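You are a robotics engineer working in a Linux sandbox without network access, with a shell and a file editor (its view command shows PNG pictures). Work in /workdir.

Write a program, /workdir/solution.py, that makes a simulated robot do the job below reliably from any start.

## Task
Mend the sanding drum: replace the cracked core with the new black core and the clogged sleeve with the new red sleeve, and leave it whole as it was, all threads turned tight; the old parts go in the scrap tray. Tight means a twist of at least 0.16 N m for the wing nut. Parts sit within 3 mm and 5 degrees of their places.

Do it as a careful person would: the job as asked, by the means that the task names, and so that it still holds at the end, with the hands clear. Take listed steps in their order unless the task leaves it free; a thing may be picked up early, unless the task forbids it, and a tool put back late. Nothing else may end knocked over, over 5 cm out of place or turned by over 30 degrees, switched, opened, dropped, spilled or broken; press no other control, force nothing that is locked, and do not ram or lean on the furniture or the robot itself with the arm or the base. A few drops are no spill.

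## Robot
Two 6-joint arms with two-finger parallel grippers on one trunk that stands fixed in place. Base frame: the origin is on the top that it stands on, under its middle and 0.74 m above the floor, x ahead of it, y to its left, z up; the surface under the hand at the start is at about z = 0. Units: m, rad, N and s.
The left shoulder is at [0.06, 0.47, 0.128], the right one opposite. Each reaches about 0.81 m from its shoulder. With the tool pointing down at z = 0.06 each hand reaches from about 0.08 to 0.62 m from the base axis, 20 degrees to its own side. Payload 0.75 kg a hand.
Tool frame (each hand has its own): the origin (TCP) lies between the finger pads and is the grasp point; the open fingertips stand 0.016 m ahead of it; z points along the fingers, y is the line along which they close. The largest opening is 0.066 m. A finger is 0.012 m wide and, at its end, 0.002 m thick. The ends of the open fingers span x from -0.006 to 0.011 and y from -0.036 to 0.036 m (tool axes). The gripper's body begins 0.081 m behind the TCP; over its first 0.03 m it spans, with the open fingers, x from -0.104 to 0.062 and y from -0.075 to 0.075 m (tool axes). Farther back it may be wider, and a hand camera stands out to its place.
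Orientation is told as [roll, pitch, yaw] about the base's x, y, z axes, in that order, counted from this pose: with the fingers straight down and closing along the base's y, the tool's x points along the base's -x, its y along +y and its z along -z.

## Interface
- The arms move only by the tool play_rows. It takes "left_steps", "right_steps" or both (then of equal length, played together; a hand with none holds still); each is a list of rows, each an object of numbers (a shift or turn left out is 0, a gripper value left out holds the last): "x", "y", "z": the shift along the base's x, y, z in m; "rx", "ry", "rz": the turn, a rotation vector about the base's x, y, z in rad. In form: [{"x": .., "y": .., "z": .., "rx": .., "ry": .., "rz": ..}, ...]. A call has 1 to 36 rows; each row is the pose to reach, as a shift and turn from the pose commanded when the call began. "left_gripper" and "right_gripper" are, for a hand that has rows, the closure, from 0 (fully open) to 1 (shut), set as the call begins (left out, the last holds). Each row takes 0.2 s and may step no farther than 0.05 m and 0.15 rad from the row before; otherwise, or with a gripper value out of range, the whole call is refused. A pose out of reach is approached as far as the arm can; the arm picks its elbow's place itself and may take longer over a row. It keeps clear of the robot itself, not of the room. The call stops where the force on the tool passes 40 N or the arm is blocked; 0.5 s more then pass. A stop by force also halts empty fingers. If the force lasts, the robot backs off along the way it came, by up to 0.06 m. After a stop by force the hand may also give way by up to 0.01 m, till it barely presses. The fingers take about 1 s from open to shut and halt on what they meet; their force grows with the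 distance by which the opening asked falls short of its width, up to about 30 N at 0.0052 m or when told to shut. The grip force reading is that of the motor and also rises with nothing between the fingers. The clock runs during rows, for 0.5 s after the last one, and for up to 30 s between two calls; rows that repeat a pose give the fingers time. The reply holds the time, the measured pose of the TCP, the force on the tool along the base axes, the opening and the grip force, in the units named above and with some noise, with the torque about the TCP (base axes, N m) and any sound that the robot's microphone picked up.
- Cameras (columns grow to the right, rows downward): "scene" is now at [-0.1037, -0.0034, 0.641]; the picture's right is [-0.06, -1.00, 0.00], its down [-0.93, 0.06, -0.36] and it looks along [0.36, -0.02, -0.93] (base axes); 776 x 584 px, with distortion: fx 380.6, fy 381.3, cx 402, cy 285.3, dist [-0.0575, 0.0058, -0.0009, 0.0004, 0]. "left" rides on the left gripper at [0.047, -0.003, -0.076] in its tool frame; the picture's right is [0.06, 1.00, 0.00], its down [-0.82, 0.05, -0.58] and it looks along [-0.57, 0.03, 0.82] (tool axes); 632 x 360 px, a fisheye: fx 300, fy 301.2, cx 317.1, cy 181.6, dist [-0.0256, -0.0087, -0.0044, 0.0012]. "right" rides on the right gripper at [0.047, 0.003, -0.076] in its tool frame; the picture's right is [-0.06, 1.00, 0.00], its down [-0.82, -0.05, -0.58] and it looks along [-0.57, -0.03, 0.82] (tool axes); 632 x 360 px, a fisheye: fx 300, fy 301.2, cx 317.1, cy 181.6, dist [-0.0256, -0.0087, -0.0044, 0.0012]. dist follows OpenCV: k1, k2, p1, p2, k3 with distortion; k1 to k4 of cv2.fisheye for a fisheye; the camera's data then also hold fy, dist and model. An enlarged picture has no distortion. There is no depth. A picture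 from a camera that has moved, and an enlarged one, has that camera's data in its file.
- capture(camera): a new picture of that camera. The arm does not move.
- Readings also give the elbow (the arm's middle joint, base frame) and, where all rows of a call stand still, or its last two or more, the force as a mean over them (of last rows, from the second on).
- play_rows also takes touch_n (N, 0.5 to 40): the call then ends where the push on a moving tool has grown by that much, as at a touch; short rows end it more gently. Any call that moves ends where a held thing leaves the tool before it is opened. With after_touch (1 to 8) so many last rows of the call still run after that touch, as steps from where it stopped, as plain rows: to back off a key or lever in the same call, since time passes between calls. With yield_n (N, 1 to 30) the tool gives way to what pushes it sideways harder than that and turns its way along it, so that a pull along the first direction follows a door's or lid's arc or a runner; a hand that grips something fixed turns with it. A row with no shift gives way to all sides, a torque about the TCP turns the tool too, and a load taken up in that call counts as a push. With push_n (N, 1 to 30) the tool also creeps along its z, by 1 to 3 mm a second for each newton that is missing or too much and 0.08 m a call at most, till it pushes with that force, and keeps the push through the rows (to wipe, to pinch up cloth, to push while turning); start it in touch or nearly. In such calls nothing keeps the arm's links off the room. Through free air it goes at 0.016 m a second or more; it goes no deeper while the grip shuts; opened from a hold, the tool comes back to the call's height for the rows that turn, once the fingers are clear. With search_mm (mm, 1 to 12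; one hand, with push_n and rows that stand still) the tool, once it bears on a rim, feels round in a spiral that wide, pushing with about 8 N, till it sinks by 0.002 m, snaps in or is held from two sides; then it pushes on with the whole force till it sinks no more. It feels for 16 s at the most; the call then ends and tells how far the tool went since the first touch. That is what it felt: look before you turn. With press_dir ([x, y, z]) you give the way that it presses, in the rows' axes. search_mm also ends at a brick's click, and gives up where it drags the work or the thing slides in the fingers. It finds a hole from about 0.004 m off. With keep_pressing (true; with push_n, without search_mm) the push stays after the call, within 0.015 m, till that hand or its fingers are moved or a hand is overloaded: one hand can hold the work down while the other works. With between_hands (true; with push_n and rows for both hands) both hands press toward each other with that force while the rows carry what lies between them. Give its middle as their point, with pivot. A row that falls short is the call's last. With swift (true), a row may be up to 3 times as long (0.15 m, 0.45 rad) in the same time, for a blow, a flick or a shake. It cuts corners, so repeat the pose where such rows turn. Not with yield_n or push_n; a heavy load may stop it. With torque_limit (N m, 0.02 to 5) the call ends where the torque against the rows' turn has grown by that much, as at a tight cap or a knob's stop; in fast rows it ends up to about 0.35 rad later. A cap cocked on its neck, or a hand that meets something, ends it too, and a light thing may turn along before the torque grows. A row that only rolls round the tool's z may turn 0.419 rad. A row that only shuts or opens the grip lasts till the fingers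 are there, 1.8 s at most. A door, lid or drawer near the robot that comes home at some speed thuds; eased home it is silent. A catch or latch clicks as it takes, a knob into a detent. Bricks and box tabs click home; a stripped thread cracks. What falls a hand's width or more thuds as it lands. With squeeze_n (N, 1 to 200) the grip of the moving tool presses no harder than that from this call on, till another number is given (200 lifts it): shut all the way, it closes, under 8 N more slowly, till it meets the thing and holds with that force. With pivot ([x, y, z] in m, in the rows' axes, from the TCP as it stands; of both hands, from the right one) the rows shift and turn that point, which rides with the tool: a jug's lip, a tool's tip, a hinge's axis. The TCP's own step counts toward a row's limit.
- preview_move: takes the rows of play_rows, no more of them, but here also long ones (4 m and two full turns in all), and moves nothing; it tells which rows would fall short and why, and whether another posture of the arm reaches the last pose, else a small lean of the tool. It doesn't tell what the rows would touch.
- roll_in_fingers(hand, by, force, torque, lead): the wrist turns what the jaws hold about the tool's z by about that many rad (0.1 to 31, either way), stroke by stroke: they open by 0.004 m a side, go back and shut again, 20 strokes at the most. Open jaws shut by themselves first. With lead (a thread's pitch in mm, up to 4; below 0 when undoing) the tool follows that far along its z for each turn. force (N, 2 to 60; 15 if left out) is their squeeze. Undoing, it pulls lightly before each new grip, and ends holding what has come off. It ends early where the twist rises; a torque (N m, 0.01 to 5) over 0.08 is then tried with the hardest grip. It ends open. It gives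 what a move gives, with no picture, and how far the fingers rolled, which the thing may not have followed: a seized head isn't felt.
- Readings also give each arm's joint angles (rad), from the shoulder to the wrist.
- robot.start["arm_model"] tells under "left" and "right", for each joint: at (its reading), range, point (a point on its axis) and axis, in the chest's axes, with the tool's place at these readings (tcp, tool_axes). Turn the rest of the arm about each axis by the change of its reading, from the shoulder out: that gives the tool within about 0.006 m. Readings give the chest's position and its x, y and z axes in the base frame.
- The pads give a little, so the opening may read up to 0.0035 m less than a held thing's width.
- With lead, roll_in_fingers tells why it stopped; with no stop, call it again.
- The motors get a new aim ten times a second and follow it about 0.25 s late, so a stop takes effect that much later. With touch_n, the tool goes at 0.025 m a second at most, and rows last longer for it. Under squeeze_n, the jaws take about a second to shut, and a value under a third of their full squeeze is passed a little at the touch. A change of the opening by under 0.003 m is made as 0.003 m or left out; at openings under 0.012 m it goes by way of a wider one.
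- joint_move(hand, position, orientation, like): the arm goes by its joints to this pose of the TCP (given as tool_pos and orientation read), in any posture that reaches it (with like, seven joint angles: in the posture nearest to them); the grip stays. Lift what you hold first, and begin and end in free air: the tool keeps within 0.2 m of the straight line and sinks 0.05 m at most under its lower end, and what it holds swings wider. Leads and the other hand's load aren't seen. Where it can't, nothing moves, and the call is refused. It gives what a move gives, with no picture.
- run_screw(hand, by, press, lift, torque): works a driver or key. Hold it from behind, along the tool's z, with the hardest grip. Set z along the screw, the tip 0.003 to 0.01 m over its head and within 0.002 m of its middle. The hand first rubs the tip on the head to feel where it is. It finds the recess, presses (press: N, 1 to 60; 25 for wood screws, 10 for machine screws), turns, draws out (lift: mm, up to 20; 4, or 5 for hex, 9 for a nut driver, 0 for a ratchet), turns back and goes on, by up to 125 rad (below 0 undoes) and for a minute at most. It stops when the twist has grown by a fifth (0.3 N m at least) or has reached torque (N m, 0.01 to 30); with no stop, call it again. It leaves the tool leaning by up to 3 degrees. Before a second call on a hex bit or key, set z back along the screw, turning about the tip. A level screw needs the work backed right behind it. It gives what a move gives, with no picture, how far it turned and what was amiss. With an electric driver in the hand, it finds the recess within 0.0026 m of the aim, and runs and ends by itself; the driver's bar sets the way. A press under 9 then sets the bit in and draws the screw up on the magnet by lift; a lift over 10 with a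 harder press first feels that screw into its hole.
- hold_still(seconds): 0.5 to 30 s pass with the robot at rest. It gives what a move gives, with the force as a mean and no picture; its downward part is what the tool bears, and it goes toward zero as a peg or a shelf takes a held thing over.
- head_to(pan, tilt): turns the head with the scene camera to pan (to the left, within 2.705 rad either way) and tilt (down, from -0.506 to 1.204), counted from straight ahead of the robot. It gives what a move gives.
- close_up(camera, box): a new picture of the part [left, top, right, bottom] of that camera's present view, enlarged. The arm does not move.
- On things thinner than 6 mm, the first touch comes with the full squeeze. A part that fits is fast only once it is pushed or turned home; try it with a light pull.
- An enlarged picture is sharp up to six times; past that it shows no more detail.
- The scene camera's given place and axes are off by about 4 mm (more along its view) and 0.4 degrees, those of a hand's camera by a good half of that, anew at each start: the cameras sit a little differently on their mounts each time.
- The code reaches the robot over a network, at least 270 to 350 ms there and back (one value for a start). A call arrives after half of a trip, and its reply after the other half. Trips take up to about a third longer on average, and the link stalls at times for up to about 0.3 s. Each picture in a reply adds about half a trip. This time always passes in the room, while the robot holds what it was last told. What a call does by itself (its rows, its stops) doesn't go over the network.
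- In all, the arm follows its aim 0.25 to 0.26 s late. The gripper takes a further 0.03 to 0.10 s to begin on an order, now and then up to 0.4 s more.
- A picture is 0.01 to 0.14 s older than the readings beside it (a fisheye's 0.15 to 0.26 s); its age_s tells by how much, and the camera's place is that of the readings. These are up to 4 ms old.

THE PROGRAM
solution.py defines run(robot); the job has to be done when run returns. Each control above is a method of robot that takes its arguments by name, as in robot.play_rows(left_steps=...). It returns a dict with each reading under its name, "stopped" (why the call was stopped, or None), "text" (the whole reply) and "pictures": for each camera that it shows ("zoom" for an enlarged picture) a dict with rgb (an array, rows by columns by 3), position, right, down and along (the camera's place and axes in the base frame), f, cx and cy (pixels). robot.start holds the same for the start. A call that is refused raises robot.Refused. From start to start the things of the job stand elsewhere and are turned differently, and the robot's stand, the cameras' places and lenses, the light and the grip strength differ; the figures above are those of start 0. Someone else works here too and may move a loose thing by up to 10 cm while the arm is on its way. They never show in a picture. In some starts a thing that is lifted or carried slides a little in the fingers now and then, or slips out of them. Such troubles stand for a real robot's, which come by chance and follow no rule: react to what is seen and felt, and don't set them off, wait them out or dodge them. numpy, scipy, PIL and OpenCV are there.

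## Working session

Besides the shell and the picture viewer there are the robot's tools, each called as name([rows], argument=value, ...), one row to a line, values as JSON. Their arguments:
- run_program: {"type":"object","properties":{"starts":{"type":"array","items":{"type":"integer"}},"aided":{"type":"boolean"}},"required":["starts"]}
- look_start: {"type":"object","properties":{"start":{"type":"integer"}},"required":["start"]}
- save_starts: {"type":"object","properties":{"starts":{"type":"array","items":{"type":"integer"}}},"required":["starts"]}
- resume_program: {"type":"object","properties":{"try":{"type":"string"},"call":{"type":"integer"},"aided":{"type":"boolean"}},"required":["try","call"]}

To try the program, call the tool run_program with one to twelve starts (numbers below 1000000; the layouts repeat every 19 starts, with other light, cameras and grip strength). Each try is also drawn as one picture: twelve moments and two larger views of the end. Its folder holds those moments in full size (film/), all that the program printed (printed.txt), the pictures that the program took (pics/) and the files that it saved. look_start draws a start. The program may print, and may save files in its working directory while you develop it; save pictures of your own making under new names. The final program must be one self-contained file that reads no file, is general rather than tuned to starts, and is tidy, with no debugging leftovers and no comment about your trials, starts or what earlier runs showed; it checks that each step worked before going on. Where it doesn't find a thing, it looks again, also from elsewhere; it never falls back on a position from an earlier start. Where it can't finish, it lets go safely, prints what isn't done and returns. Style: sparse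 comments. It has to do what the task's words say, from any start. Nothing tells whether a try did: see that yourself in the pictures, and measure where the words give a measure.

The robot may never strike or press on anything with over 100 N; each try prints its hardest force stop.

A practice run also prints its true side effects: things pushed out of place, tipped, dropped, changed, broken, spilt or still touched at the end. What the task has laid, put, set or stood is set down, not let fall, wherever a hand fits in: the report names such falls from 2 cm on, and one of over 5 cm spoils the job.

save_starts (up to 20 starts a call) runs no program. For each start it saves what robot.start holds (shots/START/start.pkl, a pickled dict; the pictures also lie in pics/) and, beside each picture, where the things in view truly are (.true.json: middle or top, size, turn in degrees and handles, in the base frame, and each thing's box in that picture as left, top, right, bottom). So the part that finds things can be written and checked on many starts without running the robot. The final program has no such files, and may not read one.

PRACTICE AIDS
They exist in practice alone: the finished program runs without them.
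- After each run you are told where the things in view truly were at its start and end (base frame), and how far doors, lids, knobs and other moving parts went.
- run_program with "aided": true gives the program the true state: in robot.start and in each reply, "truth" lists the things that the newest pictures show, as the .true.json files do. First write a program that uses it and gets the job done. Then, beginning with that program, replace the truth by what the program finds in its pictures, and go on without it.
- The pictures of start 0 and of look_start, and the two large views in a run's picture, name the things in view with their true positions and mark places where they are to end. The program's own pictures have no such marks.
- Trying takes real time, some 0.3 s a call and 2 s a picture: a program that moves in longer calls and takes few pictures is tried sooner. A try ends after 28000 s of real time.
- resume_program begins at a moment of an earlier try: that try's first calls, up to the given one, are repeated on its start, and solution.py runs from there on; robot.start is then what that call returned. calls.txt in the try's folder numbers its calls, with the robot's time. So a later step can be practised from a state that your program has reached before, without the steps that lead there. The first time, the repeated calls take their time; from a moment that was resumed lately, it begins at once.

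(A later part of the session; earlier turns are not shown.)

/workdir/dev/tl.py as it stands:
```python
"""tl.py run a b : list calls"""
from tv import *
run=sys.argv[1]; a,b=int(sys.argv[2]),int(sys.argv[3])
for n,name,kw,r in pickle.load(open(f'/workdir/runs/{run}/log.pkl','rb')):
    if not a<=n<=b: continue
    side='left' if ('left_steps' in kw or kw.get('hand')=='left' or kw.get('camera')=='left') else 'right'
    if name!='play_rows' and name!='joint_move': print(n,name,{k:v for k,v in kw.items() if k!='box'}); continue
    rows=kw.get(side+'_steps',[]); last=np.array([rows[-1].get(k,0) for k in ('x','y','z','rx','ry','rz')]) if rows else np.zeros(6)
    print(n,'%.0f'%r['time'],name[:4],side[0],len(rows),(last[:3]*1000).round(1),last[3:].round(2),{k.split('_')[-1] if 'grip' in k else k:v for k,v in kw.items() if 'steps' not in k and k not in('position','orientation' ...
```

```bash
cd /workdir/runs; sed -n '/STEP carry black core/,$p' 026_start39/trace.txt | cut -c1-200 | grep -v see_part | head -40; python3 ../dev/tl.py 026_start39 240 262 | cut -c1-200
```

```text
182 394s STEP carry black core stand
184 397s    PREVIEW left hand would fall short: row 4 (row 4: the arm would meet the robot's body; short by 0.032 m and 0.0 rad; no clear po
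185 397s    PREVIEW left hand would fall short: row 4 (row 4: the arm would meet the robot's body; short by 0.037 m and 0.0 rad; no clear po
187 397s   plan ('black core', 'stand') -> left yaw 1.74 tilt 0.35 end 0.35
196 415s MISHAP pick Mishap('the fingers came down on something') ['pick:1092', 'enclose:635']
197 418s STEP carry black core stand
198 418s    PREVIEW left hand would fall short: row 4 (row 4: the arm would meet the robot's body; short by 0.044 m and 0.0 rad; no clear po
200 418s   plan ('black core', 'stand') -> left yaw 1.74 tilt 0.50 end 0.50
208 431s MISHAP pick Mishap('the fingers came down on something') ['pick:1092', 'enclose:635']
209 434s STEP carry black core stand
210 434s    PREVIEW left hand would fall short: row 4 (row 4: the arm would meet the robot's body; short by 0.025 m and 0.0 rad; no clear po
211 434s    PREVIEW left hand would fall short: row 4 (row 4: the arm would meet the robot's body; short by 0.017 m and 0.0 rad; no clear po
212 434s    PREVIEW left hand would fall short: row 3, 4 (row 3: joint 6 at its end (1 is at the shoulder); short by 0.003 m and 0.96 rad; a
213 434s    PREVIEW left hand would fall short: row 3, 4 (row 3: joint 6 at its end (1 is at the shoulder); short by 0.003 m and 0.925 rad; 
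214 434s    PREVIEW left hand would fall short: row 4 (row 4: the arm would meet the robot's body; short by 0.004 m and 0.0 rad; no clear po
216 434s   plan ('black core', 'stand') -> left yaw 1.75 tilt 0.62 end 0.62
226 451s MISHAP pick Mishap('the fingers came down on something') ['pick:1092', 'enclose:635']
227 452s STEP carry black core stand
228 452s    PREVIEW left hand would fall short: row 1, 2, 3, 4 (row 1: the arm would meet the robot's body; short by 0.011 m and 0.035 rad; 
229 452s    PREVIEW left hand would fall short: row 1, 2, 3, 4 (row 1: the arm would meet the robot's body; short by 0.011 m and 0.035 rad; 
230 452s    PREVIEW left hand would fall short: row 1, 2, 3, 4 (row 1: the arm would meet the robot's body; short by 0.011 m and 0.035 rad; 
231 452s    PREVIEW left hand would fall short: row 1, 2, 3, 4 (row 1: the arm would meet the robot's body; short by 0.011 m and 0.035 rad; 
232 452s    PREVIEW left hand would fall short: row 1, 2, 3, 4 (row 1: the arm would meet the robot's body; short by 0.011 m and 0.035 rad; 
233 452s    PREVIEW left hand would fall short: row 1, 2, 4 (row 1: the arm would meet the robot's body; short by 0.011 m and 0.035 rad; ano
234 452s    PREVIEW left hand would fall short: row 1, 2, 3, 4 (row 1: the arm would meet the robot's body; short by 0.011 m and 0.035 rad; 
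235 452s    PREVIEW left hand would fall short: row 1, 2, 3, 4 (row 1: the arm would meet the robot's body; short by 0.011 m and 0.035 rad; 
236 452s    PREVIEW left hand would fall short: row 1, 2, 3, 4 (row 1: the arm would meet the robot's body; short by 0.011 m and 0.035 rad; 
237 452s    PREVIEW left hand would fall short: row 1, 2, 3, 4 (row 1: the arm would meet the robot's body; short by 0.011 m and 0.035 rad; 
238 452s    PREVIEW left hand would fall short: row 1, 2, 3, 4 (row 1: the arm would meet the robot's body; short by 0.011 m and 0.035 rad; 
239 452s    PREVIEW left hand would fall short: row 1, 2, 3, 4 (row 1: the arm would meet the robot's body; short by 0.011 m and 0.035 rad; 
240 452s    PREVIEW left hand would fall short: row 1, 2, 3, 4 (row 1: the arm would meet the robot's body; short by 0.011 m and 0.035 rad; 
241 452s    PREVIEW left hand would fall short: row 1, 2, 3, 4 (row 1: the arm would meet the robot's body; short by 0.011 m and 0.035 rad; 
242 452s    PREVIEW left hand would fall short: row 1, 2, 3, 4 (row 1: the arm would meet the robot's body; short by 0.011 m and 0.035 rad; 
243 452s    PREVIEW left hand would fall short: row 1, 2, 3, 4 (row 1: the arm would meet the robot's body; short by 0.011 m and 0.035 rad; 
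244 452s    PREVIEW left hand would fall short: row 1, 2, 3, 4 (row 1: the arm would meet the robot's body; short by 0.011 m and 0.035 rad; 
245 452s    PREVIEW left hand would fall short: row 1, 2, 3, 4 (row 1: the arm would meet the robot's body; short by 0.011 m and 0.035 rad; 
246 452s    PREVIEW left hand would fall short: row 1, 2, 3, 4 (row 1: the arm would meet the robot's body; short by 0.011 m and 0.035 rad; 
247 452s    PREVIEW left hand would fall short: row 1, 2, 3, 4 (row 1: the arm would meet the robot's body; short by 0.011 m and 0.035 rad; 
248 452s    PREVIEW left hand would fall short: row 1, 2, 3, 4 (row 1: the arm would meet the robot's body; short by 0.011 m and 0.035 rad; 
249 452s    PREVIEW left hand would fall short: row 1, 2, 3, 4 (row 1: the arm would meet the robot's body; short by 0.011 m and 0.035 rad; 
240 preview_move {'left_steps': [{'x': -0.007248313339712931, 'y': 0.0014145073070257475, 'z': 0.008558396284876063, 'rx': -0.020048091776276276, 'ry': 0.015043825214102793, 'rz': 0.024349582736143047
241 preview_move {'left_steps': [{'x': -0.007248313339712931, 'y': 0.0014145073070257475, 'z': 0.008558396284876063, 'rx': -0.020048091776276276, 'ry': 0.015043825214102793, 'rz': 0.024349582736143047
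242 preview_move {'left_steps': [{'x': -0.007248313339712931, 'y': 0.0014145073070257475, 'z': 0.008558396284876063, 'rx': -0.020048091776276276, 'ry': 0.015043825214102793, 'rz': 0.024349582736143047
243 preview_move {'left_steps': [{'x': -0.007248313339712931, 'y': 0.0014145073070257475, 'z': 0.008558396284876063, 'rx': -0.020048091776276276, 'ry': 0.015043825214102793, 'rz': 0.024349582736143047
244 preview_move {'left_steps': [{'x': -0.007248313339712931, 'y': 0.0014145073070257475, 'z': 0.008558396284876063, 'rx': -0.020048091776276276, 'ry': 0.015043825214102793, 'rz': 0.024349582736143047
245 preview_move {'left_steps': [{'x': -0.007248313339712931, 'y': 0.0014145073070257475, 'z': 0.008558396284876063, 'rx': -0.020048091776276276, 'ry': 0.015043825214102793, 'rz': 0.024349582736143047
246 preview_move {'left_steps': [{'x': -0.007248313339712931, 'y': 0.0014145073070257475, 'z': 0.008558396284876063, 'rx': -0.020048091776276276, 'ry': 0.015043825214102793, 'rz': 0.024349582736143047
247 preview_move {'left_steps': [{'x': -0.007248313339712931, 'y': 0.0014145073070257475, 'z': 0.008558396284876063, 'rx': -0.020048091776276276, 'ry': 0.015043825214102793, 'rz': 0.024349582736143047
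248 preview_move {'left_steps': [{'x': -0.007248313339712931, 'y': 0.0014145073070257475, 'z': 0.008558396284876063, 'rx': -0.020048091776276276, 'ry': 0.015043825214102793, 'rz': 0.024349582736143047
249 preview_move {'left_steps': [{'x': -0.007248313339712931, 'y': 0.0014145073070257475, 'z': 0.008558396284876063, 'rx': -0.020048091776276276, 'ry': 0.015043825214102793, 'rz': 0.024349582736143047
250 preview_move {'left_steps': [{'x': -0.007248313339712931, 'y': 0.0014145073070257475, 'z': 0.008558396284876063, 'rx': -0.020048091776276276, 'ry': 0.015043825214102793, 'rz': 0.024349582736143047
251 preview_move {'left_steps': [{'x': -0.007248313339712931, 'y': 0.0014145073070257475, 'z': 0.008558396284876063, 'rx': -0.020048091776276276, 'ry': 0.015043825214102793, 'rz': 0.024349582736143047
252 preview_move {'left_steps': [{'x': -0.007248313339712931, 'y': 0.0014145073070257475, 'z': 0.008558396284876063, 'rx': -0.020048091776276276, 'ry': 0.015043825214102793, 'rz': 0.024349582736143047
253 preview_move {'left_steps': [{'x': -0.007248313339712931, 'y': 0.0014145073070257475, 'z': 0.008558396284876063, 'rx': -0.020048091776276276, 'ry': 0.015043825214102793, 'rz': 0.024349582736143047
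254 preview_move {'left_steps': [{'x': -0.007248313339712931, 'y': 0.0014145073070257475, 'z': 0.008558396284876063, 'rx': -0.020048091776276276, 'ry': 0.015043825214102793, 'rz': 0.024349582736143047
255 preview_move {'left_steps': [{'x': -0.007248313339712931, 'y': 0.0014145073070257475, 'z': 0.008558396284876063, 'rx': -0.020048091776276276, 'ry': 0.015043825214102793, 'rz': 0.024349582736143047
256 preview_move {'left_steps': [{'x': -0.007248313339712931, 'y': 0.0014145073070257475, 'z': 0.008558396284876063, 'rx': -0.020048091776276276, 'ry': 0.015043825214102793, 'rz': 0.024349582736143047
257 preview_move {'left_steps': [{'x': -0.007248313339712931, 'y': 0.0014145073070257475, 'z': 0.008558396284876063, 'rx': -0.020048091776276276, 'ry': 0.015043825214102793, 'rz': 0.024349582736143047
258 preview_move {'left_steps': [{'x': -0.007248313339712931, 'y': 0.0014145073070257475, 'z': 0.008558396284876063, 'rx': -0.020048091776276276, 'ry': 0.015043825214102793, 'rz': 0.024349582736143047
259 preview_move {'left_steps': [{'x': -0.007248313339712931, 'y': 0.0014145073070257475, 'z': 0.008558396284876063, 'rx': -0.020048091776276276, 'ry': 0.015043825214102793, 'rz': 0.024349582736143047
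260 preview_move {'left_steps': [{'x': -0.007248313339712931, 'y': 0.0014145073070257475, 'z': 0.008558396284876063, 'rx': -0.020048091776276276, 'ry': 0.015043825214102793, 'rz': 0.024349582736143047
261 preview_move {'left_steps': [{'x': -0.007248313339712931, 'y': 0.0014145073070257475, 'z': 0.008558396284876063, 'rx': -0.020048091776276276, 'ry': 0.015043825214102793, 'rz': 0.024349582736143047
262 preview_move {'left_steps': [{'x': -0.007248313339712931, 'y': 0.0014145073070257475, 'z': 0.008558396284876063, 'rx': -0.020048091776276276, 'ry': 0.015043825214102793, 'rz': 0.024349582736143047
```

```bash
cd /workdir/runs; sed -n '/DROP/,$p' 026_start50/trace.txt | cut -c1-170 | head -60
```

```text
85 211s DROP wing nut 1 u0.65 [267.9 153.9 183.1] r[ -0.2  -0.  -64.7]
87 213s MISHAP set_down Mishap('the wing nut has left the fingers') ['set_down:1132', 'travel:666', 'dropping:1358']
87 213s STEP carry wing nut bench
87 213s STEP search wing nut
91 218s     recognise search q0.50 [382.2 132.   10.5] r[-83.1  62.8  54.1] at [385 143   0]
92 218s     recognise search q0.52 [441.9 152.3  26.5] r[-128.1    5.2   89.7] at [415 155   0]
95 226s     recognise search q0.50 [402.  159.   19.2] r[134.1   0.9 -95.3] at [387 142   0]
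96 226s     recognise search q0.50 [416.4 156.4   2.1] r[ 139.1  -16.9 -103.4] at [419 154   0]
97 226s     recognise search q0.67 [-24.3  26.8  -2.8] r[  4.   -2.  163.2] at [-30  10   0]
98 226s     recognise search q0.52 [570.8  10.2  19.2] r[ 14.   28.4 -48.9] at [561   0   0]
99 226s     recognise search q0.68 [566.1 -96.3   8.4] r[115.4  42.1 -79.5] at [558 -78   0]
100 226s     recognise search q0.37 [-106.1   -8.4   11.5] r[-134.3   35.9  112.8] at [-122    8    0]
101 226s     recognise search q0.69 [ 561.9 -126.1   10.9] r[-70.7  90.3  73.5] at [ 557 -139    0]
102 226s     recognise search q0.23 [-104.8 -129.4   14.2] r[ 130.   -17.5 -112.7] at [-124 -117    0]
105 248s     recognise search q0.00 [405.1 140.5   6.4] r[ 31.1 -18.  -58.1] at [401 138   0]
106 248s     recognise search q0.00 [404.8 213.4   6.4] r[ 31.1 -18.  -58.1] at [401 211   0]
107 248s     recognise search q0.02 [247.1 -79.2  15. ] r[ 26.9 104.2 -40.7] at [242 -80   0]
108 248s     recognise search q0.46 [506.5 -26.2   7.7] r[-46.5  95.3  56.4] at [512 -35   0]
109 248s     recognise search q0.00 [ 193.  -164.     6.4] r[ 31.1 -18.  -58.1] at [ 189 -166    0]
110 248s     recognise search q0.48 [577.1 -62.9  20.5] r[-9.4 37.2 16.1] at [573 -60   0]
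111 248s     recognise search q0.00 [  57.3 -346.1    6.4] r[ 31.1 -18.  -58.1] at [  53 -348    0]
112 248s     recognise search q0.00 [  34.1 -399.     6.4] r[ 31.1 -18.  -58.1] at [  30 -401    0]
115 262s     recognise search q0.17 [385.9 134.6  -0.3] r[-94.4  54.3  66.1] at [407 135   0]
116 262s     recognise search q0.47 [403.7 202.    2.3] r[ 120.3    1.6 -105.8] at [411 212   0]
117 262s     recognise search q0.03 [498.1 205.1  32.5] r[ 15.2  32.8 -43.1] at [469 196   0]
118 262s     recognise search q0.07 [523.1 206.5   4.5] r[-122.7   45.3  106.4] at [518 188   0]
119 262s     recognise search q0.09 [24.4 43.3  3. ] r[ 82.6  65.1 -55.6] at [28 19  0]
120 262s     recognise search q0.66 [524.   75.5   5.1] r[ 24.   31.8 119.2] at [533  74   0]
121 262s     recognise search q0.02 [512.2 -36.8  16.1] r[-71.2  73.9  43.7] at [504 -34   0]
122 262s     recognise search q0.00 [569.4 -65.    6.4] r[ 31.1 -18.  -58.1] at [566 -67   0]
126 288s     recognise search q0.01 [403.1 156.4  26.5] r[23.5 96.8 -0.9] at [396 147   0]
127 288s     recognise search q0.01 [ 286.4 -108.2    2.8] r[-26.7  26.8  86.5] at [295 -98   0]
128 288s     recognise search q0.00 [539.8 172.9   6.4] r[ 31.1 -18.  -58.1] at [536 171   0]
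129 288s     recognise search q0.00 [211.9 -98.5   6.4] r[ 31.1 -18.  -58.1] at [ 208 -101    0]
130 288s     recognise search q0.00 [ -6.5 287.3   6.4] r[ 31.1 -18.  -58.1] at [-10 285   0]
131 288s     recognise search q0.30 [565.7  52.5  -4.2] r[  4.5  -1.9 141.7] at [565  60   0]
132 288s     recognise search q0.00 [ 213.8 -192.4    6.4] r[ 31.1 -18.  -58.1] at [ 210 -195    0]
133 288s     recognise search q0.00 [ 317.2 -282.7    6.4] r[ 31.1 -18.  -58.1] at [ 313 -285    0]
137 306s     recognise search q0.00 [ 225.4 -106.3   32.2] r[110.1  23.5 -96.9] at [225 -92   0]
138 306s     recognise search q0.00 [ 4.8 35.3  6.4] r[ 31.1 -18.  -58.1] at [ 1 33  0]
139 306s     recognise search q0.00 [516.9 -36.    6.4] r[ 31.1 -18.  -58.1] at [513 -38   0]
140 306s     recognise search q0.00 [-45.9  -0.4   6.4] r[ 31.1 -18.  -58.1] at [-50  -3   0]
141 306s     recognise search q0.00 [ 262.7 -203.4    6.4] r[ 31.1 -18.  -58.1] at [ 259 -206    0]
142 306s     recognise search q0.00 [ 309.9 -271.8    6.4] r[ 31.1 -18.  -58.1] at [ 306 -274    0]
143 306s     recognise search q0.00 [ 229.1 -276.4    6.4] r[ 31.1 -18.  -58.1] at [ 225 -279    0]
144 306s     recognise search q0.00 [ 109.9 -466.     6.4] r[ 31.1 -18.  -58.1] at [ 106 -468    0]
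148 324s     recognise search q0.34 [197.   82.2   8. ] r[-23.4  26.2  85.6] at [211  83   0]
149 324s     recognise search q0.08 [283.9 -93.9  21.7] r[ 89.6  55.1 -64.3] at [ 256 -101    0]
150 324s     recognise search q0.00 [570.8 183.3   6.4] r[ 31.1 -18.  -58.1] at [567 181   0]
151 324s     recognise search q0.00 [551.8 289.6   6.4] r[ 31.1 -18.  -58.1] at [548 287   0]
152 324s     recognise search q0.00 [ 257.4 -146.6    6.4] r[ 31.1 -18.  -58.1] at [ 254 -149    0]
153 324s     recognise search q0.00 [ 565.9 -122.3    6.4] r[ 31.1 -18.  -58.1] at [ 562 -125    0]
154 324s     recognise search q0.15 [-109.    -6.7    5.3] r[ 95.8  66.9 -96.8] at [-121  -13    0]
155 324s     recognise search q0.24 [-106.1 -117.7    7. ] r[ 83.4  66.9 -53.1] at [-112 -125    0]
159 344s     recognise search q0.00 [306.5  98.2   6.4] r[ 31.1 -18.  -58.1] at [303  96   0]
160 344s     recognise search q0.01 [174.7 141.1  14.4] r[ 41.7  96.1 -52.8] at [186 133   0]
161 344s     recognise search q0.00 [341.8  40.6   6.4] r[ 31.1 -18.  -58.1] at [338  38   0]
162 344s     recognise search q0.00 [265.5  10.7   6.4] r[ 31.1 -18.  -58.1] at [262   8   0]
163 344s     recognise search q0.40 [475.8 182.2  20.9] r[   6.1  -44.7 -140. ] at [462 196   0]
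164 344s     recognise search q0.00 [265.6 -44.6   6.4] r[ 31.1 -18.  -58.1] at [262 -47   0]
```

```bash
cd /workdir/dev; python3 tl.py 026_start39 187 227 | grep -v preview | cut -c1-200; python3 sf.py 4 470 026_start50:90,91,92,97,101,104,105,106,114,115,116,120
```

```text
188 405 play l 21 [ -90.3 -128.1 -217.5] [ 0.27 -0.28  1.71] {} -> [209.4 345.5 108.4] [ 0.   -0.35  1.7 ] F [0.9, -0.8, 4.1] T 0.06 w 0.066 0.1  
189 close_up {'camera': 'left'}
190 407 play l 4 [ -5.3  25.3 -26.6] [-0.01 -0.01 -0.  ] {} -> [204.3 370.   79.4] [-0.   -0.35  1.71] F [3.8, -4.8, 0.8] T 0.1 w 0.066 0.0  
191 close_up {'camera': 'left'}
192 409 play l 3 [-5.4 24.2  4. ] [0.01 0.01 0.  ] {} -> [199.5 393.2  82.9] [ 0.   -0.36  1.71] F [3.8, -4.0, -1.8] T 0.0 w 0.066 0.0  
193 411 play l 2 [  0.5  -1.7 -12.2] [ 0. -0. -0.] {} -> [200.  393.2  72.4] [-0.01 -0.35  1.71] F [1.3, -0.9, 3.8] T 0.08 w 0.066 0.1  
194 412 play l 4 [  0.2   0.3 -13.5] [-0.  0.  0.] {} -> [200.5 392.7  59.9] [-0.01 -0.35  1.71] F [1.5, -0.8, 4.4] T 0.07 w 0.066 0.0  
195 414 play l 4 [ -0.3  -0.6 -13.2] [ 0.  0. -0.] {} -> [200.6 392.4  58.5] [-0.01 -0.35  1.71] F [1.2, -0.2, 4.0] T 0.06 w 0.066 0.0  
196 415 play l 1 [ 0.  0. -4.] [0. 0. 0.] {} -> [200.5 392.6  58.4] [-0.01 -0.36  1.71] F [1.1, -1.2, 3.0] T 0.07 w 0.066 0.2  
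197 418 play l 11 [  1.1   0.3 170.1] [-0.01 -0.02  0.02] {} -> [199.9 393.  222.5] [-0.01 -0.36  1.72] F [-1.1, -0.6, -4.8] T -0.01 w 0.066 0.0  
201 422 play l 7 [   6.7  -56.8 -114.9] [0.15 0.04 0.  ] {} -> [207.  336.2 112. ] [-0.   -0.51  1.72] F [0.7, -1.1, 3.7] T 0.04 w 0.066 0.1  
202 close_up {'camera': 'left'}
203 425 play l 5 [ -3.2  29.2 -26.1] [ 0.01  0.   -0.  ] {} -> [203.5 365.2  85.7] [-0.   -0.52  1.72] F [1.2, -3.2, 3.2] T 0.09 w 0.066 0.1  
204 close_up {'camera': 'left'}
205 427 play l 3 [-5.4 29.1  7.7] [-0.01 -0.01 -0.  ] {} -> [198.1 393.7  92. ] [ 0.   -0.52  1.72] F [4.2, -5.1, -0.4] T 0.07 w 0.066 0.0  
206 428 play l 2 [ -1.4   1.7 -14.6] [ 0.01  0.01 -0.  ] {} -> [196.7 396.2  79.5] [ 0.   -0.52  1.72] F [0.7, -1.5, 3.2] T 0.11 w 0.066 0.1  
207 430 play l 4 [-2.7  2.9 -6.3] [0.01 0.01 0.  ] {} -> [195.7 397.8  79.1] [ 0.01 -0.53  1.71] F [2.3, -2.7, 0.5] T 0.01 w 0.066 0.1  
208 431 play l 1 [ 0.  0. -4.] [0. 0. 0.] {} -> [195.6 398.   79.1] [ 0.01 -0.53  1.71] F [2.0, -1.7, 1.0] T 0.02 w 0.066 0.1  
209 434 play l 10 [  2.8  -1.5 149.8] [ 0.   -0.02  0.02] {} -> [196.7 398.4 224.3] [ 0.01 -0.55  1.73] F [-0.5, 0.9, -5.1] T -0.06 w 0.066 0.0  
217 440 play l 9 [  10.   -66.1 -125.6] [ 0.1   0.03 -0.01] {} -> [209.2 331.6 103.9] [ 0.   -0.63  1.72] F [1.7, -1.0, 2.7] T -0.02 w 0.066 0.2  
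218 close_up {'camera': 'left'}
219 443 play l 4 [ -5.8  31.2 -21.5] [ 0.  0. -0.] {} -> [203.4 359.4  82.2] [ 0.01 -0.64  1.72] F [0.7, -2.1, 3.6] T 0.1 w 0.066 0.1  
220 close_up {'camera': 'left'}
221 445 play l 4 [-4.5 32.1 14.1] [-0.02 -0.01 -0.  ] {} -> [198.1 392.1  94.3] [-0.   -0.63  1.72] F [3.9, -5.4, -0.3] T 0.13 w 0.066 0.1  
222 446 play l 2 [ -1.9   2.8 -15.6] [ 0.02  0.02 -0.  ] {} -> [196.  395.7  80.2] [ 0.01 -0.64  1.71] F [0.2, -2.5, 2.7] T 0.09 w 0.066 0.0  
223 448 play l 4 [-2.8  2.8 -5.3] [0.01 0.   0.  ] {} -> [195.3 396.7  79.9] [ 0.02 -0.64  1.7 ] F [2.2, -2.8, 2.9] T 0.0 w 0.066 0.0  
224 449 play l 1 [ 0.  0. -4.] [0. 0. 0.] {} -> [195.5 396.5  77.6] [ 0.02 -0.65  1.7 ] F [0.5, -1.4, 4.3] T 0.08 w 0.066 0.0  
225 450 play l 6 [ 0.4 -0.8 -7.7] [-0. -0. -0.] {} -> [194.5 398.2  78.8] [ 0.02 -0.66  1.7 ] F [2.8, -3.1, -3.4] T -0.01 w 0.066 0.0  
226 451 play l 1 [ 0.  0. -4.] [0. 0. 0.] {} -> [194.6 398.2  78.7] [ 0.02 -0.66  1.7 ] F [2.4, -3.8, 0.5] T 0.07 w 0.066 0.0  
227 452 play l 11 [  4.8  -2.7 162.6] [ 0.02 -0.02  0.02] {} -> [194.5 398.4  78.7] [ 0.02 -0.66  1.7 ] F [2.2, -4.1, 0.6] T 0.11 w 0.066 0.0  
```

View /tmp/a.png

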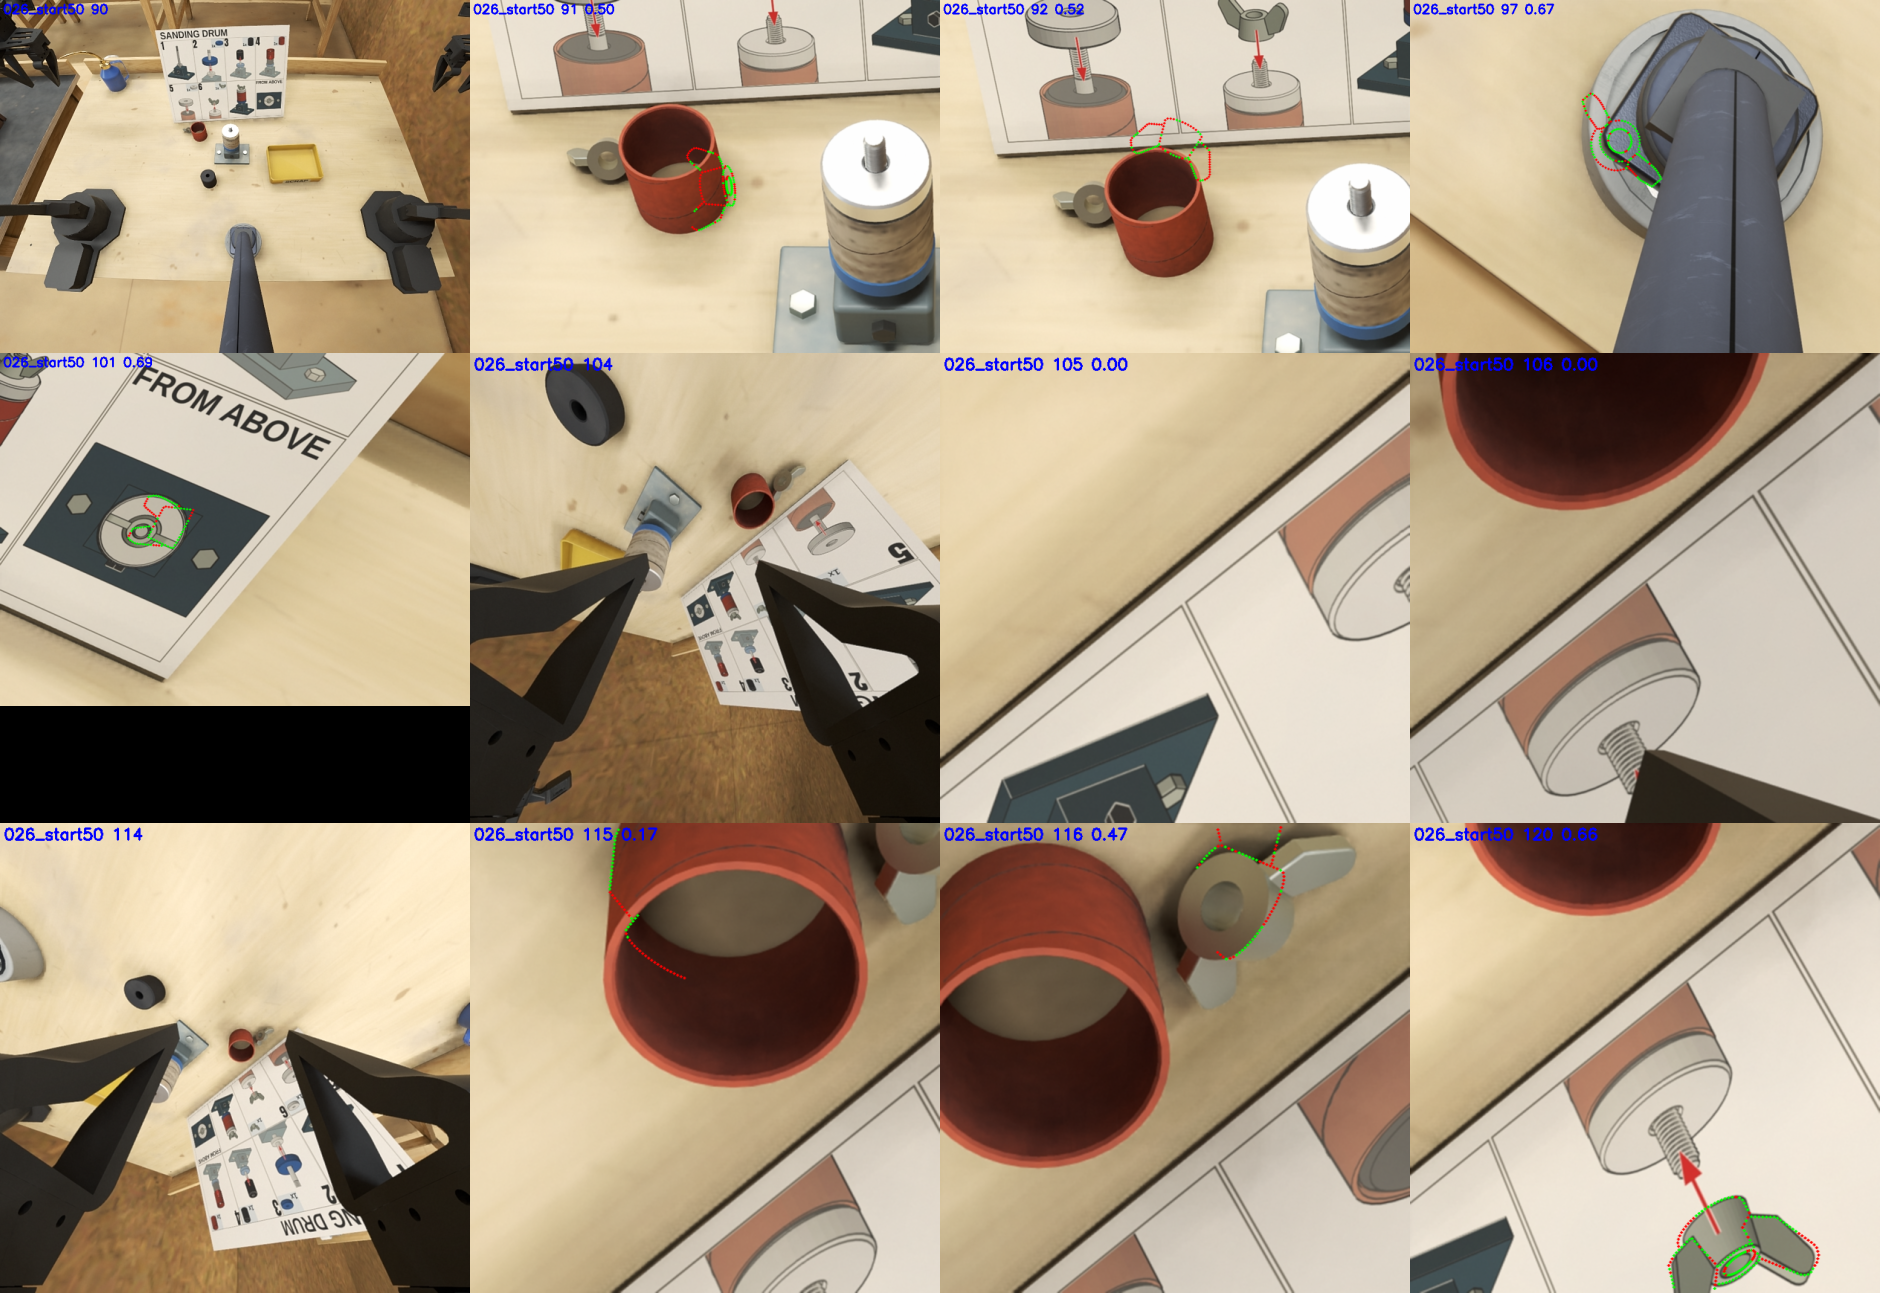

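```bash
cd /workdir/runs; for s in 39 53 56 61; do echo == $s; grep -B2 -A1 "held thing left" 026_start$s/trace.txt | cut -c1-190 | grep -v "^--" | tail -n +1 | head -16; done; echo; sed -n '/STEP carry red sleeve/,/STEP carry washer stand/p' 026_start53/trace.txt | cut -c1-170 | head -30
```

```text
== 39
102 247s   settle miss [ 0.2 -0.3 -0. ] l [300.6  86.1 143.4] F[ 3.9 -6.6  2.6] w0.0660 
104 252s   pick l [299.   89.4 184.4] r[ -0.   -0.  -72.1] F[ 0.4  0.2 -5.3] w0.0488 washer [300  90 191] y-89.0 t1
106 256s    STOP stopped in row 9 (left hand): the held thing left the tool; the commanded pose is now the measured one
106 256s MISHAP set_down Mishap('the washer has left the fingers') ['set_down:1132', 'travel:666', 'dropping:1360', 'go:616']
== 53
314 609s   see_part washer [204 333   6] y-52.0 t0
320 619s   settle miss [-0.3  0.4 -0.6] l [210.7 328.3  19.3] F[-0.7 -0.6 -0.1] w0.0658 
322 625s    STOP stopped in row 14 (left hand): the held thing left the tool; the commanded pose is now the measured one
322 625s MISHAP pick Mishap('the washer has left the fingers') ['pick:1102', 'dropping:1360', 'go:616']
336 647s   see_part washer [204 333   6] y-62.0 t0
342 656s   settle miss [-0.3 -0.  -0.6] l [210.4 328.   19.4] F[ 3.8 -4.9 -0.9] w0.0661 
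344 661s    STOP stopped in row 8 (left hand): the held thing left the tool; the commanded pose is now the measured one
344 661s MISHAP pick Mishap('the washer has left the fingers') ['pick:1102', 'dropping:1360', 'go:616']
== 56
97 229s   see_stand l [296.7  91.7  -0.4] r[0. 0. 2.] off [ -8.   0.  -1.  -3.  42. -60.] nut z145.2 yaw 3 n3 
106 242s   settle miss [0.6 0.4 0.1] l [298.9  89.5 143.2] F[  6.4 -10.1   1.8] w0.0660 
108 248s    STOP stopped in row 9 (left hand): the held thing left the tool; the commanded pose is now the measured one
108 248s MISHAP pick Mishap('the washer has left the fingers') ['pick:1102', 'dropping:1360', 'go:616']
282 534s   see_part washer [116 171   6] y-126.0 t0
289 545s   settle miss [-0.2 -0.3 -0.4] l [111.2 166.8  18.7] F[ 1.  -7.4 -3.4] w0.0658 
291 550s    STOP stopped in row 6 (left hand): the held thing left the tool; the commanded pose is now the measured one
291 550s DROP washer 0 u0.67 [113.1 172.6 127. ] r[  0.2  -0.3 -94. ]
== 61
170 354s   see_stand r [201.9  83.7   0.4] r[0.  0.  0.1] off [ 25.   5. -11. -79.  13. -97.] nut z145.0 yaw -11 n1 
181 371s   settle miss [1.2 0.3 1.1] r [203.   83.8 108.9] F[-1.7 -3.3 -1.8] w0.0660 
183 378s    STOP stopped in row 13 (right hand): the held thing left the tool; the commanded pose is now the measured one
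183 378s MISHAP pick Mishap('the cracked core has left the fingers') ['pick:1102', 'dropping:1360', 'go:616']

247 499s STEP carry red sleeve stand
249 499s   plan ('red sleeve', 'stand') -> left yaw -1.34 tilt 0.00 end 0.00
251 504s     match see_part q1.00 [127.1 221.6  -0. ] r[0.5 0.3 0.8] d [ 20.9 -35.   -0. ]
251 504s   see_part red sleeve [128 219  25] y56.0 t0
251 504s MISHAP pick Mishap('the red sleeve has moved') ['pick:1090', 'aim:1087']
252 507s STEP carry red sleeve stand
254 507s   plan ('red sleeve', 'stand') -> left yaw -1.05 tilt 0.00 end 0.00
256 511s     match see_part q1.00 [147.5 186.3  -0.6] r[ 0.   0.  -0.8] d [ 20.4 -35.3  -0.6]
256 511s   see_part red sleeve [145 190  25] y57.0 t0
256 511s MISHAP pick Mishap('the red sleeve has moved') ['pick:1090', 'aim:1087']
257 514s STEP carry red sleeve stand
259 514s   plan ('red sleeve', 'stand') -> left yaw -2.76 tilt 0.00 end 0.00
261 520s     match see_part q1.00 [146.7 186.3  -0.5] r[ 0.1  0.  -0.5] d [-0.8  0.   0.1]
261 520s   see_part red sleeve [145 190  25] y57.0 t0
263 522s     match see_part q1.00 [146.6 186.2  -0.4] r[0.1 0.1 0.9] d [-0.1 -0.1  0.1]
263 522s   see_part red sleeve [145 190  25] y57.0 t0
269 532s   settle miss [ 0.1 -0.2  0.3] l [143.9 184.9  31.7] F[0.1 1.6 0.5] w0.0661 
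271 540s   pick l [146.2 186.7 173.2] r[  -0.2    0.4 -158.4] F[ 0.7  0.2 -5. ] w0.0497 red sleeve [145 190 199] y57.0 t0
274 545s     match see_held q1.00 [211.   61.1 172.1] r[  0.3   0.6 -70.2] d [-0.3  0.6  0.2]
274 545s   see_held l [211.   61.1 172.1] r[  0.3   0.6 -70.2] F[-2.8  7.7 -2.6] w0.0497 red sleeve [209  66 198] y145.0 t0
274 545s     fit thread_on q1.00 [201.9  86.2  -0.2] r[ 0.   0.  -1.2] d [ 0.5 -0.4  0.1]
277 551s   settle miss [ 0.1 -0.6  0.1] l [202.1  85.5 130. ] r[ -0.1  -0.1 -69.6] F[-0.3  2.5 -4. ] w0.0497 red sleeve [200  90 156] y146.0 t1
282 560s   release l [201.7  85.4  72.8] r[ -0.4  -0.3 -69.8] F[ 0.3 -2.2 10.3] w0.0497 red sleeve [200  90  99] y146.0 t0
287 567s     match see_stand q0.45 [201.4  86.2   0.9] r[ 0.2  0.  -1.1] d [-0.6 -0.   1. ]
287 567s     match see_stand q0.99 [201.4  86.1  -1. ] r[ 0.2  0.1 -1.2] d [-0.6 -0.1 -0.8]
287 567s   see_stand l [201.7  85.4  -0.9] r[ 0.   0.  -1.2] off [ -7.   2.  -1.  48. -26.  -1.] nut z145.1 yaw -7 n2 
287 567s   carry red sleeve [200  90  99] y146.0 t0
287 567s STEP carry washer stand
```

```bash
cd /workdir/runs; sed -n '/STEP carry washer stand/,/STEP carry wing nut stand/p' 026_start51/trace.txt | cut -c1-190 | head -42; python3 ../dev/sf.py 3 500 026_start55:$(grep -A3 "STEP search red" 026_start55/trace.txt | grep see_stand | head -1 | cut -d' ' -f1)
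```

```text
255 489s STEP carry washer stand
258 494s   plan ('washer', 'stand') -> right yaw 1.56 tilt 0.00 end 0.00
260 500s     match see_part q0.98 [170.9 -50.6   0.8] r[ 0.  -0.  89.8] d [-0.1 -0.2  0.2]
260 500s   see_part washer [171 -47   6] y-64.0 t0
262 502s     match see_part q0.99 [170.7 -50.6   0.6] r[-0.  0. 91.] d [-0.2 -0.  -0.2]
262 502s   see_part washer [171 -47   6] y-64.0 t0
268 512s   settle miss [ 0.1  0.4 -1.1] r [170.8 -47.2  19. ] F[ 2.6  7.  -3.7] w0.0655 
270 519s   pick r [172.3 -49.7 186.7] r[-0.1 -0.4 89.1] F[ 0.7  0.1 -5.1] w0.0504 washer [172 -46 192] y-64.0 t0
273 525s     match see_held q1.00 [328.3 -23.3 175.4] r[  0.1  -0.  -23.1] d [1.7 0.2 0.3]
273 525s   see_held r [328.3 -23.3 175.4] r[  0.1  -0.  -23.1] F[10.  15.2  4.8] w0.0504 washer [329 -24 181] y-176.0 t1
273 525s     fit thread_on q0.35 [299.4 -10.5   0.6] r[ 0.  -0.1  0.9] d [-0.5  1.7  0.6]
279 534s   settle miss [-0.4 -0.9  0.3] r [299.6 -13.1 160.3] r[ -0.1   0.2 -23.6] F[ 2.   5.  -3.1] w0.0504 washer [301 -14 166] y-177.0 t1
283 539s     match see_held q1.00 [326.7 -22.6 173.4] r[  0.1   0.3 -23.3] d [-0.4  0.1  0. ]
283 539s   see_held r [326.7 -22.6 173.4] r[  0.1   0.3 -23.3] F[ -6.1 -10.9  -5.9] w0.0504 washer [328 -24 179] y-177.0 t1
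283 539s     fit thread_on q0.32 [299.3 -10.6   0.7] r[ 0.  -0.2  0.9] d [-0.7  1.6  0.7]
286 545s   settle miss [-0.5 -0.3 -0.5] r [299.5 -12.6 159.4] r[ -0.1  -0.1 -23.4] F[-3.2 -8.2 -3.2] w0.0504 washer [301 -14 165] y-177.0 t0
290 550s     match see_held q1.00 [326.5 -24.6 174.8] r[  0.1  -0.  -23.1] d [-0.1  0.2  0. ]
290 550s   see_held r [326.5 -24.6 174.8] r[  0.1  -0.  -23.1] F[ -6.2 -12.4  -5.3] w0.0504 washer [328 -26 181] y-177.0 t1
290 550s     fit thread_on q0.40 [299.3 -10.4   0.7] r[ 0.  -0.2  0.9] d [-0.7  1.8  0.8]
292 554s   settle miss [0.3 0.3 0.8] r [300.2 -12.  160.7] r[ -0.2   0.1 -23.3] F[ 6.8 14.8  2.5] w0.0504 washer [302 -13 166] y-177.0 t1
294 558s MISHAP thread_on Mishap('the washer does not go on') ['thread_on:1185']
298 566s     match see_held q1.00 [170.6 -53.9  59.8] r[-0.4  0.4 90.3] d [ 1.9 -0.2 -0.2]
298 566s   see_held r [170.6 -53.9  59.8] r[-0.4  0.4 90.3] F[0.  1.5 3.2] w0.0504 washer [170 -51  65] y-64.0 t0
303 574s   release r [169.3 -49.9  -0.8] r[-0.5  0.5 90.3] F[-0.5  2.1 10.3] w0.0504 washer [169 -48   6] y-64.0 t0
308 582s     match see_part q0.96 [169.3 -51.2   1. ] r[ 0.  -0.  89.5] d [-0.7 -1.2  1. ]
308 582s   see_part washer [169 -48   6] y-64.0 t0
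309 585s STEP carry washer stand
311 585s   plan ('washer', 'stand') -> right yaw 1.56 tilt 0.00 end 0.00
313 589s     match see_part q0.96 [169.4 -51.2   0.8] r[-0.   0.  90.6] d [ 0.1 -0.  -0.2]
313 589s   see_part washer [169 -48   6] y-64.0 t0
315 591s     match see_part q0.99 [169.2 -51.1   0.8] r[-0.  -0.  90.8] d [-0.3  0.1 -0. ]
315 591s   see_part washer [169 -48   6] y-64.0 t0
321 600s   settle miss [ 0.6 -0.  -0.2] r [169.8 -48.1  20.1] F[ 1.4  5.6 -4.2] w0.0660 
323 608s   pick r [168.5 -51.8 188.2] r[ 0.2 -0.1 89.6] F[ 0.   0.9 -5.1] w0.0504 washer [169 -48 194] y-64.0 t0
326 614s     match see_held q0.99 [329.  -24.1 172.8] r[ -0.2  -0.3 -23.3] d [ 1.2 -0.6 -0.5]
326 614s   see_held r [329.  -24.1 172.8] r[ -0.2  -0.3 -23.3] F[10.4 17.6  4.5] w0.0499 washer [330 -25 179] y179.0 t0
326 614s     fit thread_on q0.36 [299.  -10.6   1.2] r[ 0.1 -0.   0.8] d [-1.   1.6  1.3]
332 623s   settle miss [-0.5 -0.7  0.4] r [299.5 -12.9 160.4] r[ -0.   -0.  -23.3] F[ 8.8 14.5  1.8] w0.0499 washer [301 -13 166] y179.0 t1
335 629s   release r [298.4 -10.  124.8] r[  0.6   0.  -23. ] F[ 7.4 15.9  4.9] w0.0499 washer [300 -11 130] y179.0 t1
340 636s     match see_stand q0.39 [299.6 -10.3   2. ] r[-0.4 -0.8  0.7] d [-0.4  2.   2. ]
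340 636s     match see_stand q0.99 [299.7 -10.2   0.8] r[-0.  -0.4  0.7] d [-0.3  2.1  0.9]
340 636s   see_stand r [299.1  -9.7   0.7] r[0.  0.  0.6] off [ 12.   5.  -6. -14.  -5.  40.] nut z145.3 yaw -57 n3 
```

```bash
cd /workdir/dev; grep -A12 "DROP red" ../runs/026_start55/trace.txt | cut -c1-170; python3 sf.py 3 620 026_start51:273,326 026_start55:$(grep -A3 "STEP search red" ../runs/026_start55/trace.txt | grep see_stand | head -1 | cut -d' ' -f1); cat ../runs/02[36]_start*/trace.txt | grep "fit thread_on" | awk '{print $5}' | sort | uniq -c | tr '\n' ' '
```

```text
241 468s DROP red sleeve 1 u0.85 [287.1  86.8 171.7] r[  0.2   0.  -59.7]
243 470s MISHAP thread_on Mishap('the red sleeve has left the fingers') ['thread_on:1168', 'travel:666', 'dropping:1358']
243 470s STEP carry red sleeve stand
243 470s STEP search red sleeve
245 472s     match see_stand q0.71 [305.2  92.4  -1. ] r[-0.1  0.  -0.7] d [-0.1  0.2  0.3]
245 472s     match see_stand q0.19 [305.9  92.4  -2.4] r[ 2.   1.3 -1.1] d [ 0.6  0.2 -1.1]
245 472s   see_stand l [305.3  92.5  -0.9] r[ 0.   0.  -0.8] off [ -1.   2.   1.   2. -22.  67.] nut z144.8 yaw 2 n1 
249 478s     recognise search q0.40 [427.  122.8  13.2] r[ 108.9   29.8 -110.5] at [423 108   0]
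252 483s     recognise search q0.35 [406.8 113.7 -13.3] r[ 2.  -4.4  1.1] at [427 110   0]
255 490s     recognise search q0.00 [271.7  67.7  26. ] r[ 110.4   29.6 -110.4] at [250  55   0]
256 490s     recognise search q0.00 [233.5  49.7  26. ] r[ 69.3  69.3 -69.3] at [233  25   0]
257 490s     recognise search q0.17 [283.7  23.9  12.3] r[ 77.   67.2 -72.4] at [282 -21   0]
258 490s     recognise search q0.01 [218.7 -31.8  26. ] r[-23.5  87.7  23.5] at [240 -19   0]
      1 q0.13       1 q0.20       1 q0.27       1 q0.32       1 q0.35       1 q0.36       2 q0.40       1 q0.42       1 q0.49       1 q0.51       1 q0.56       1 q0.57       1 q0.65       2 q0.67       1 q0.71       1 q0.72       1 q0.75       1 q0.76       1 q0.81       1 q0.84       2 q0.85       1 q0.87       1 q0.89       1 q0.90       3 q0.91       2 q0.92       2 q0.93       3 q0.94       3 q0.95       4 q0.96       3 q0.97      12 q0.98      11 q0.99      21 q1.00 
```

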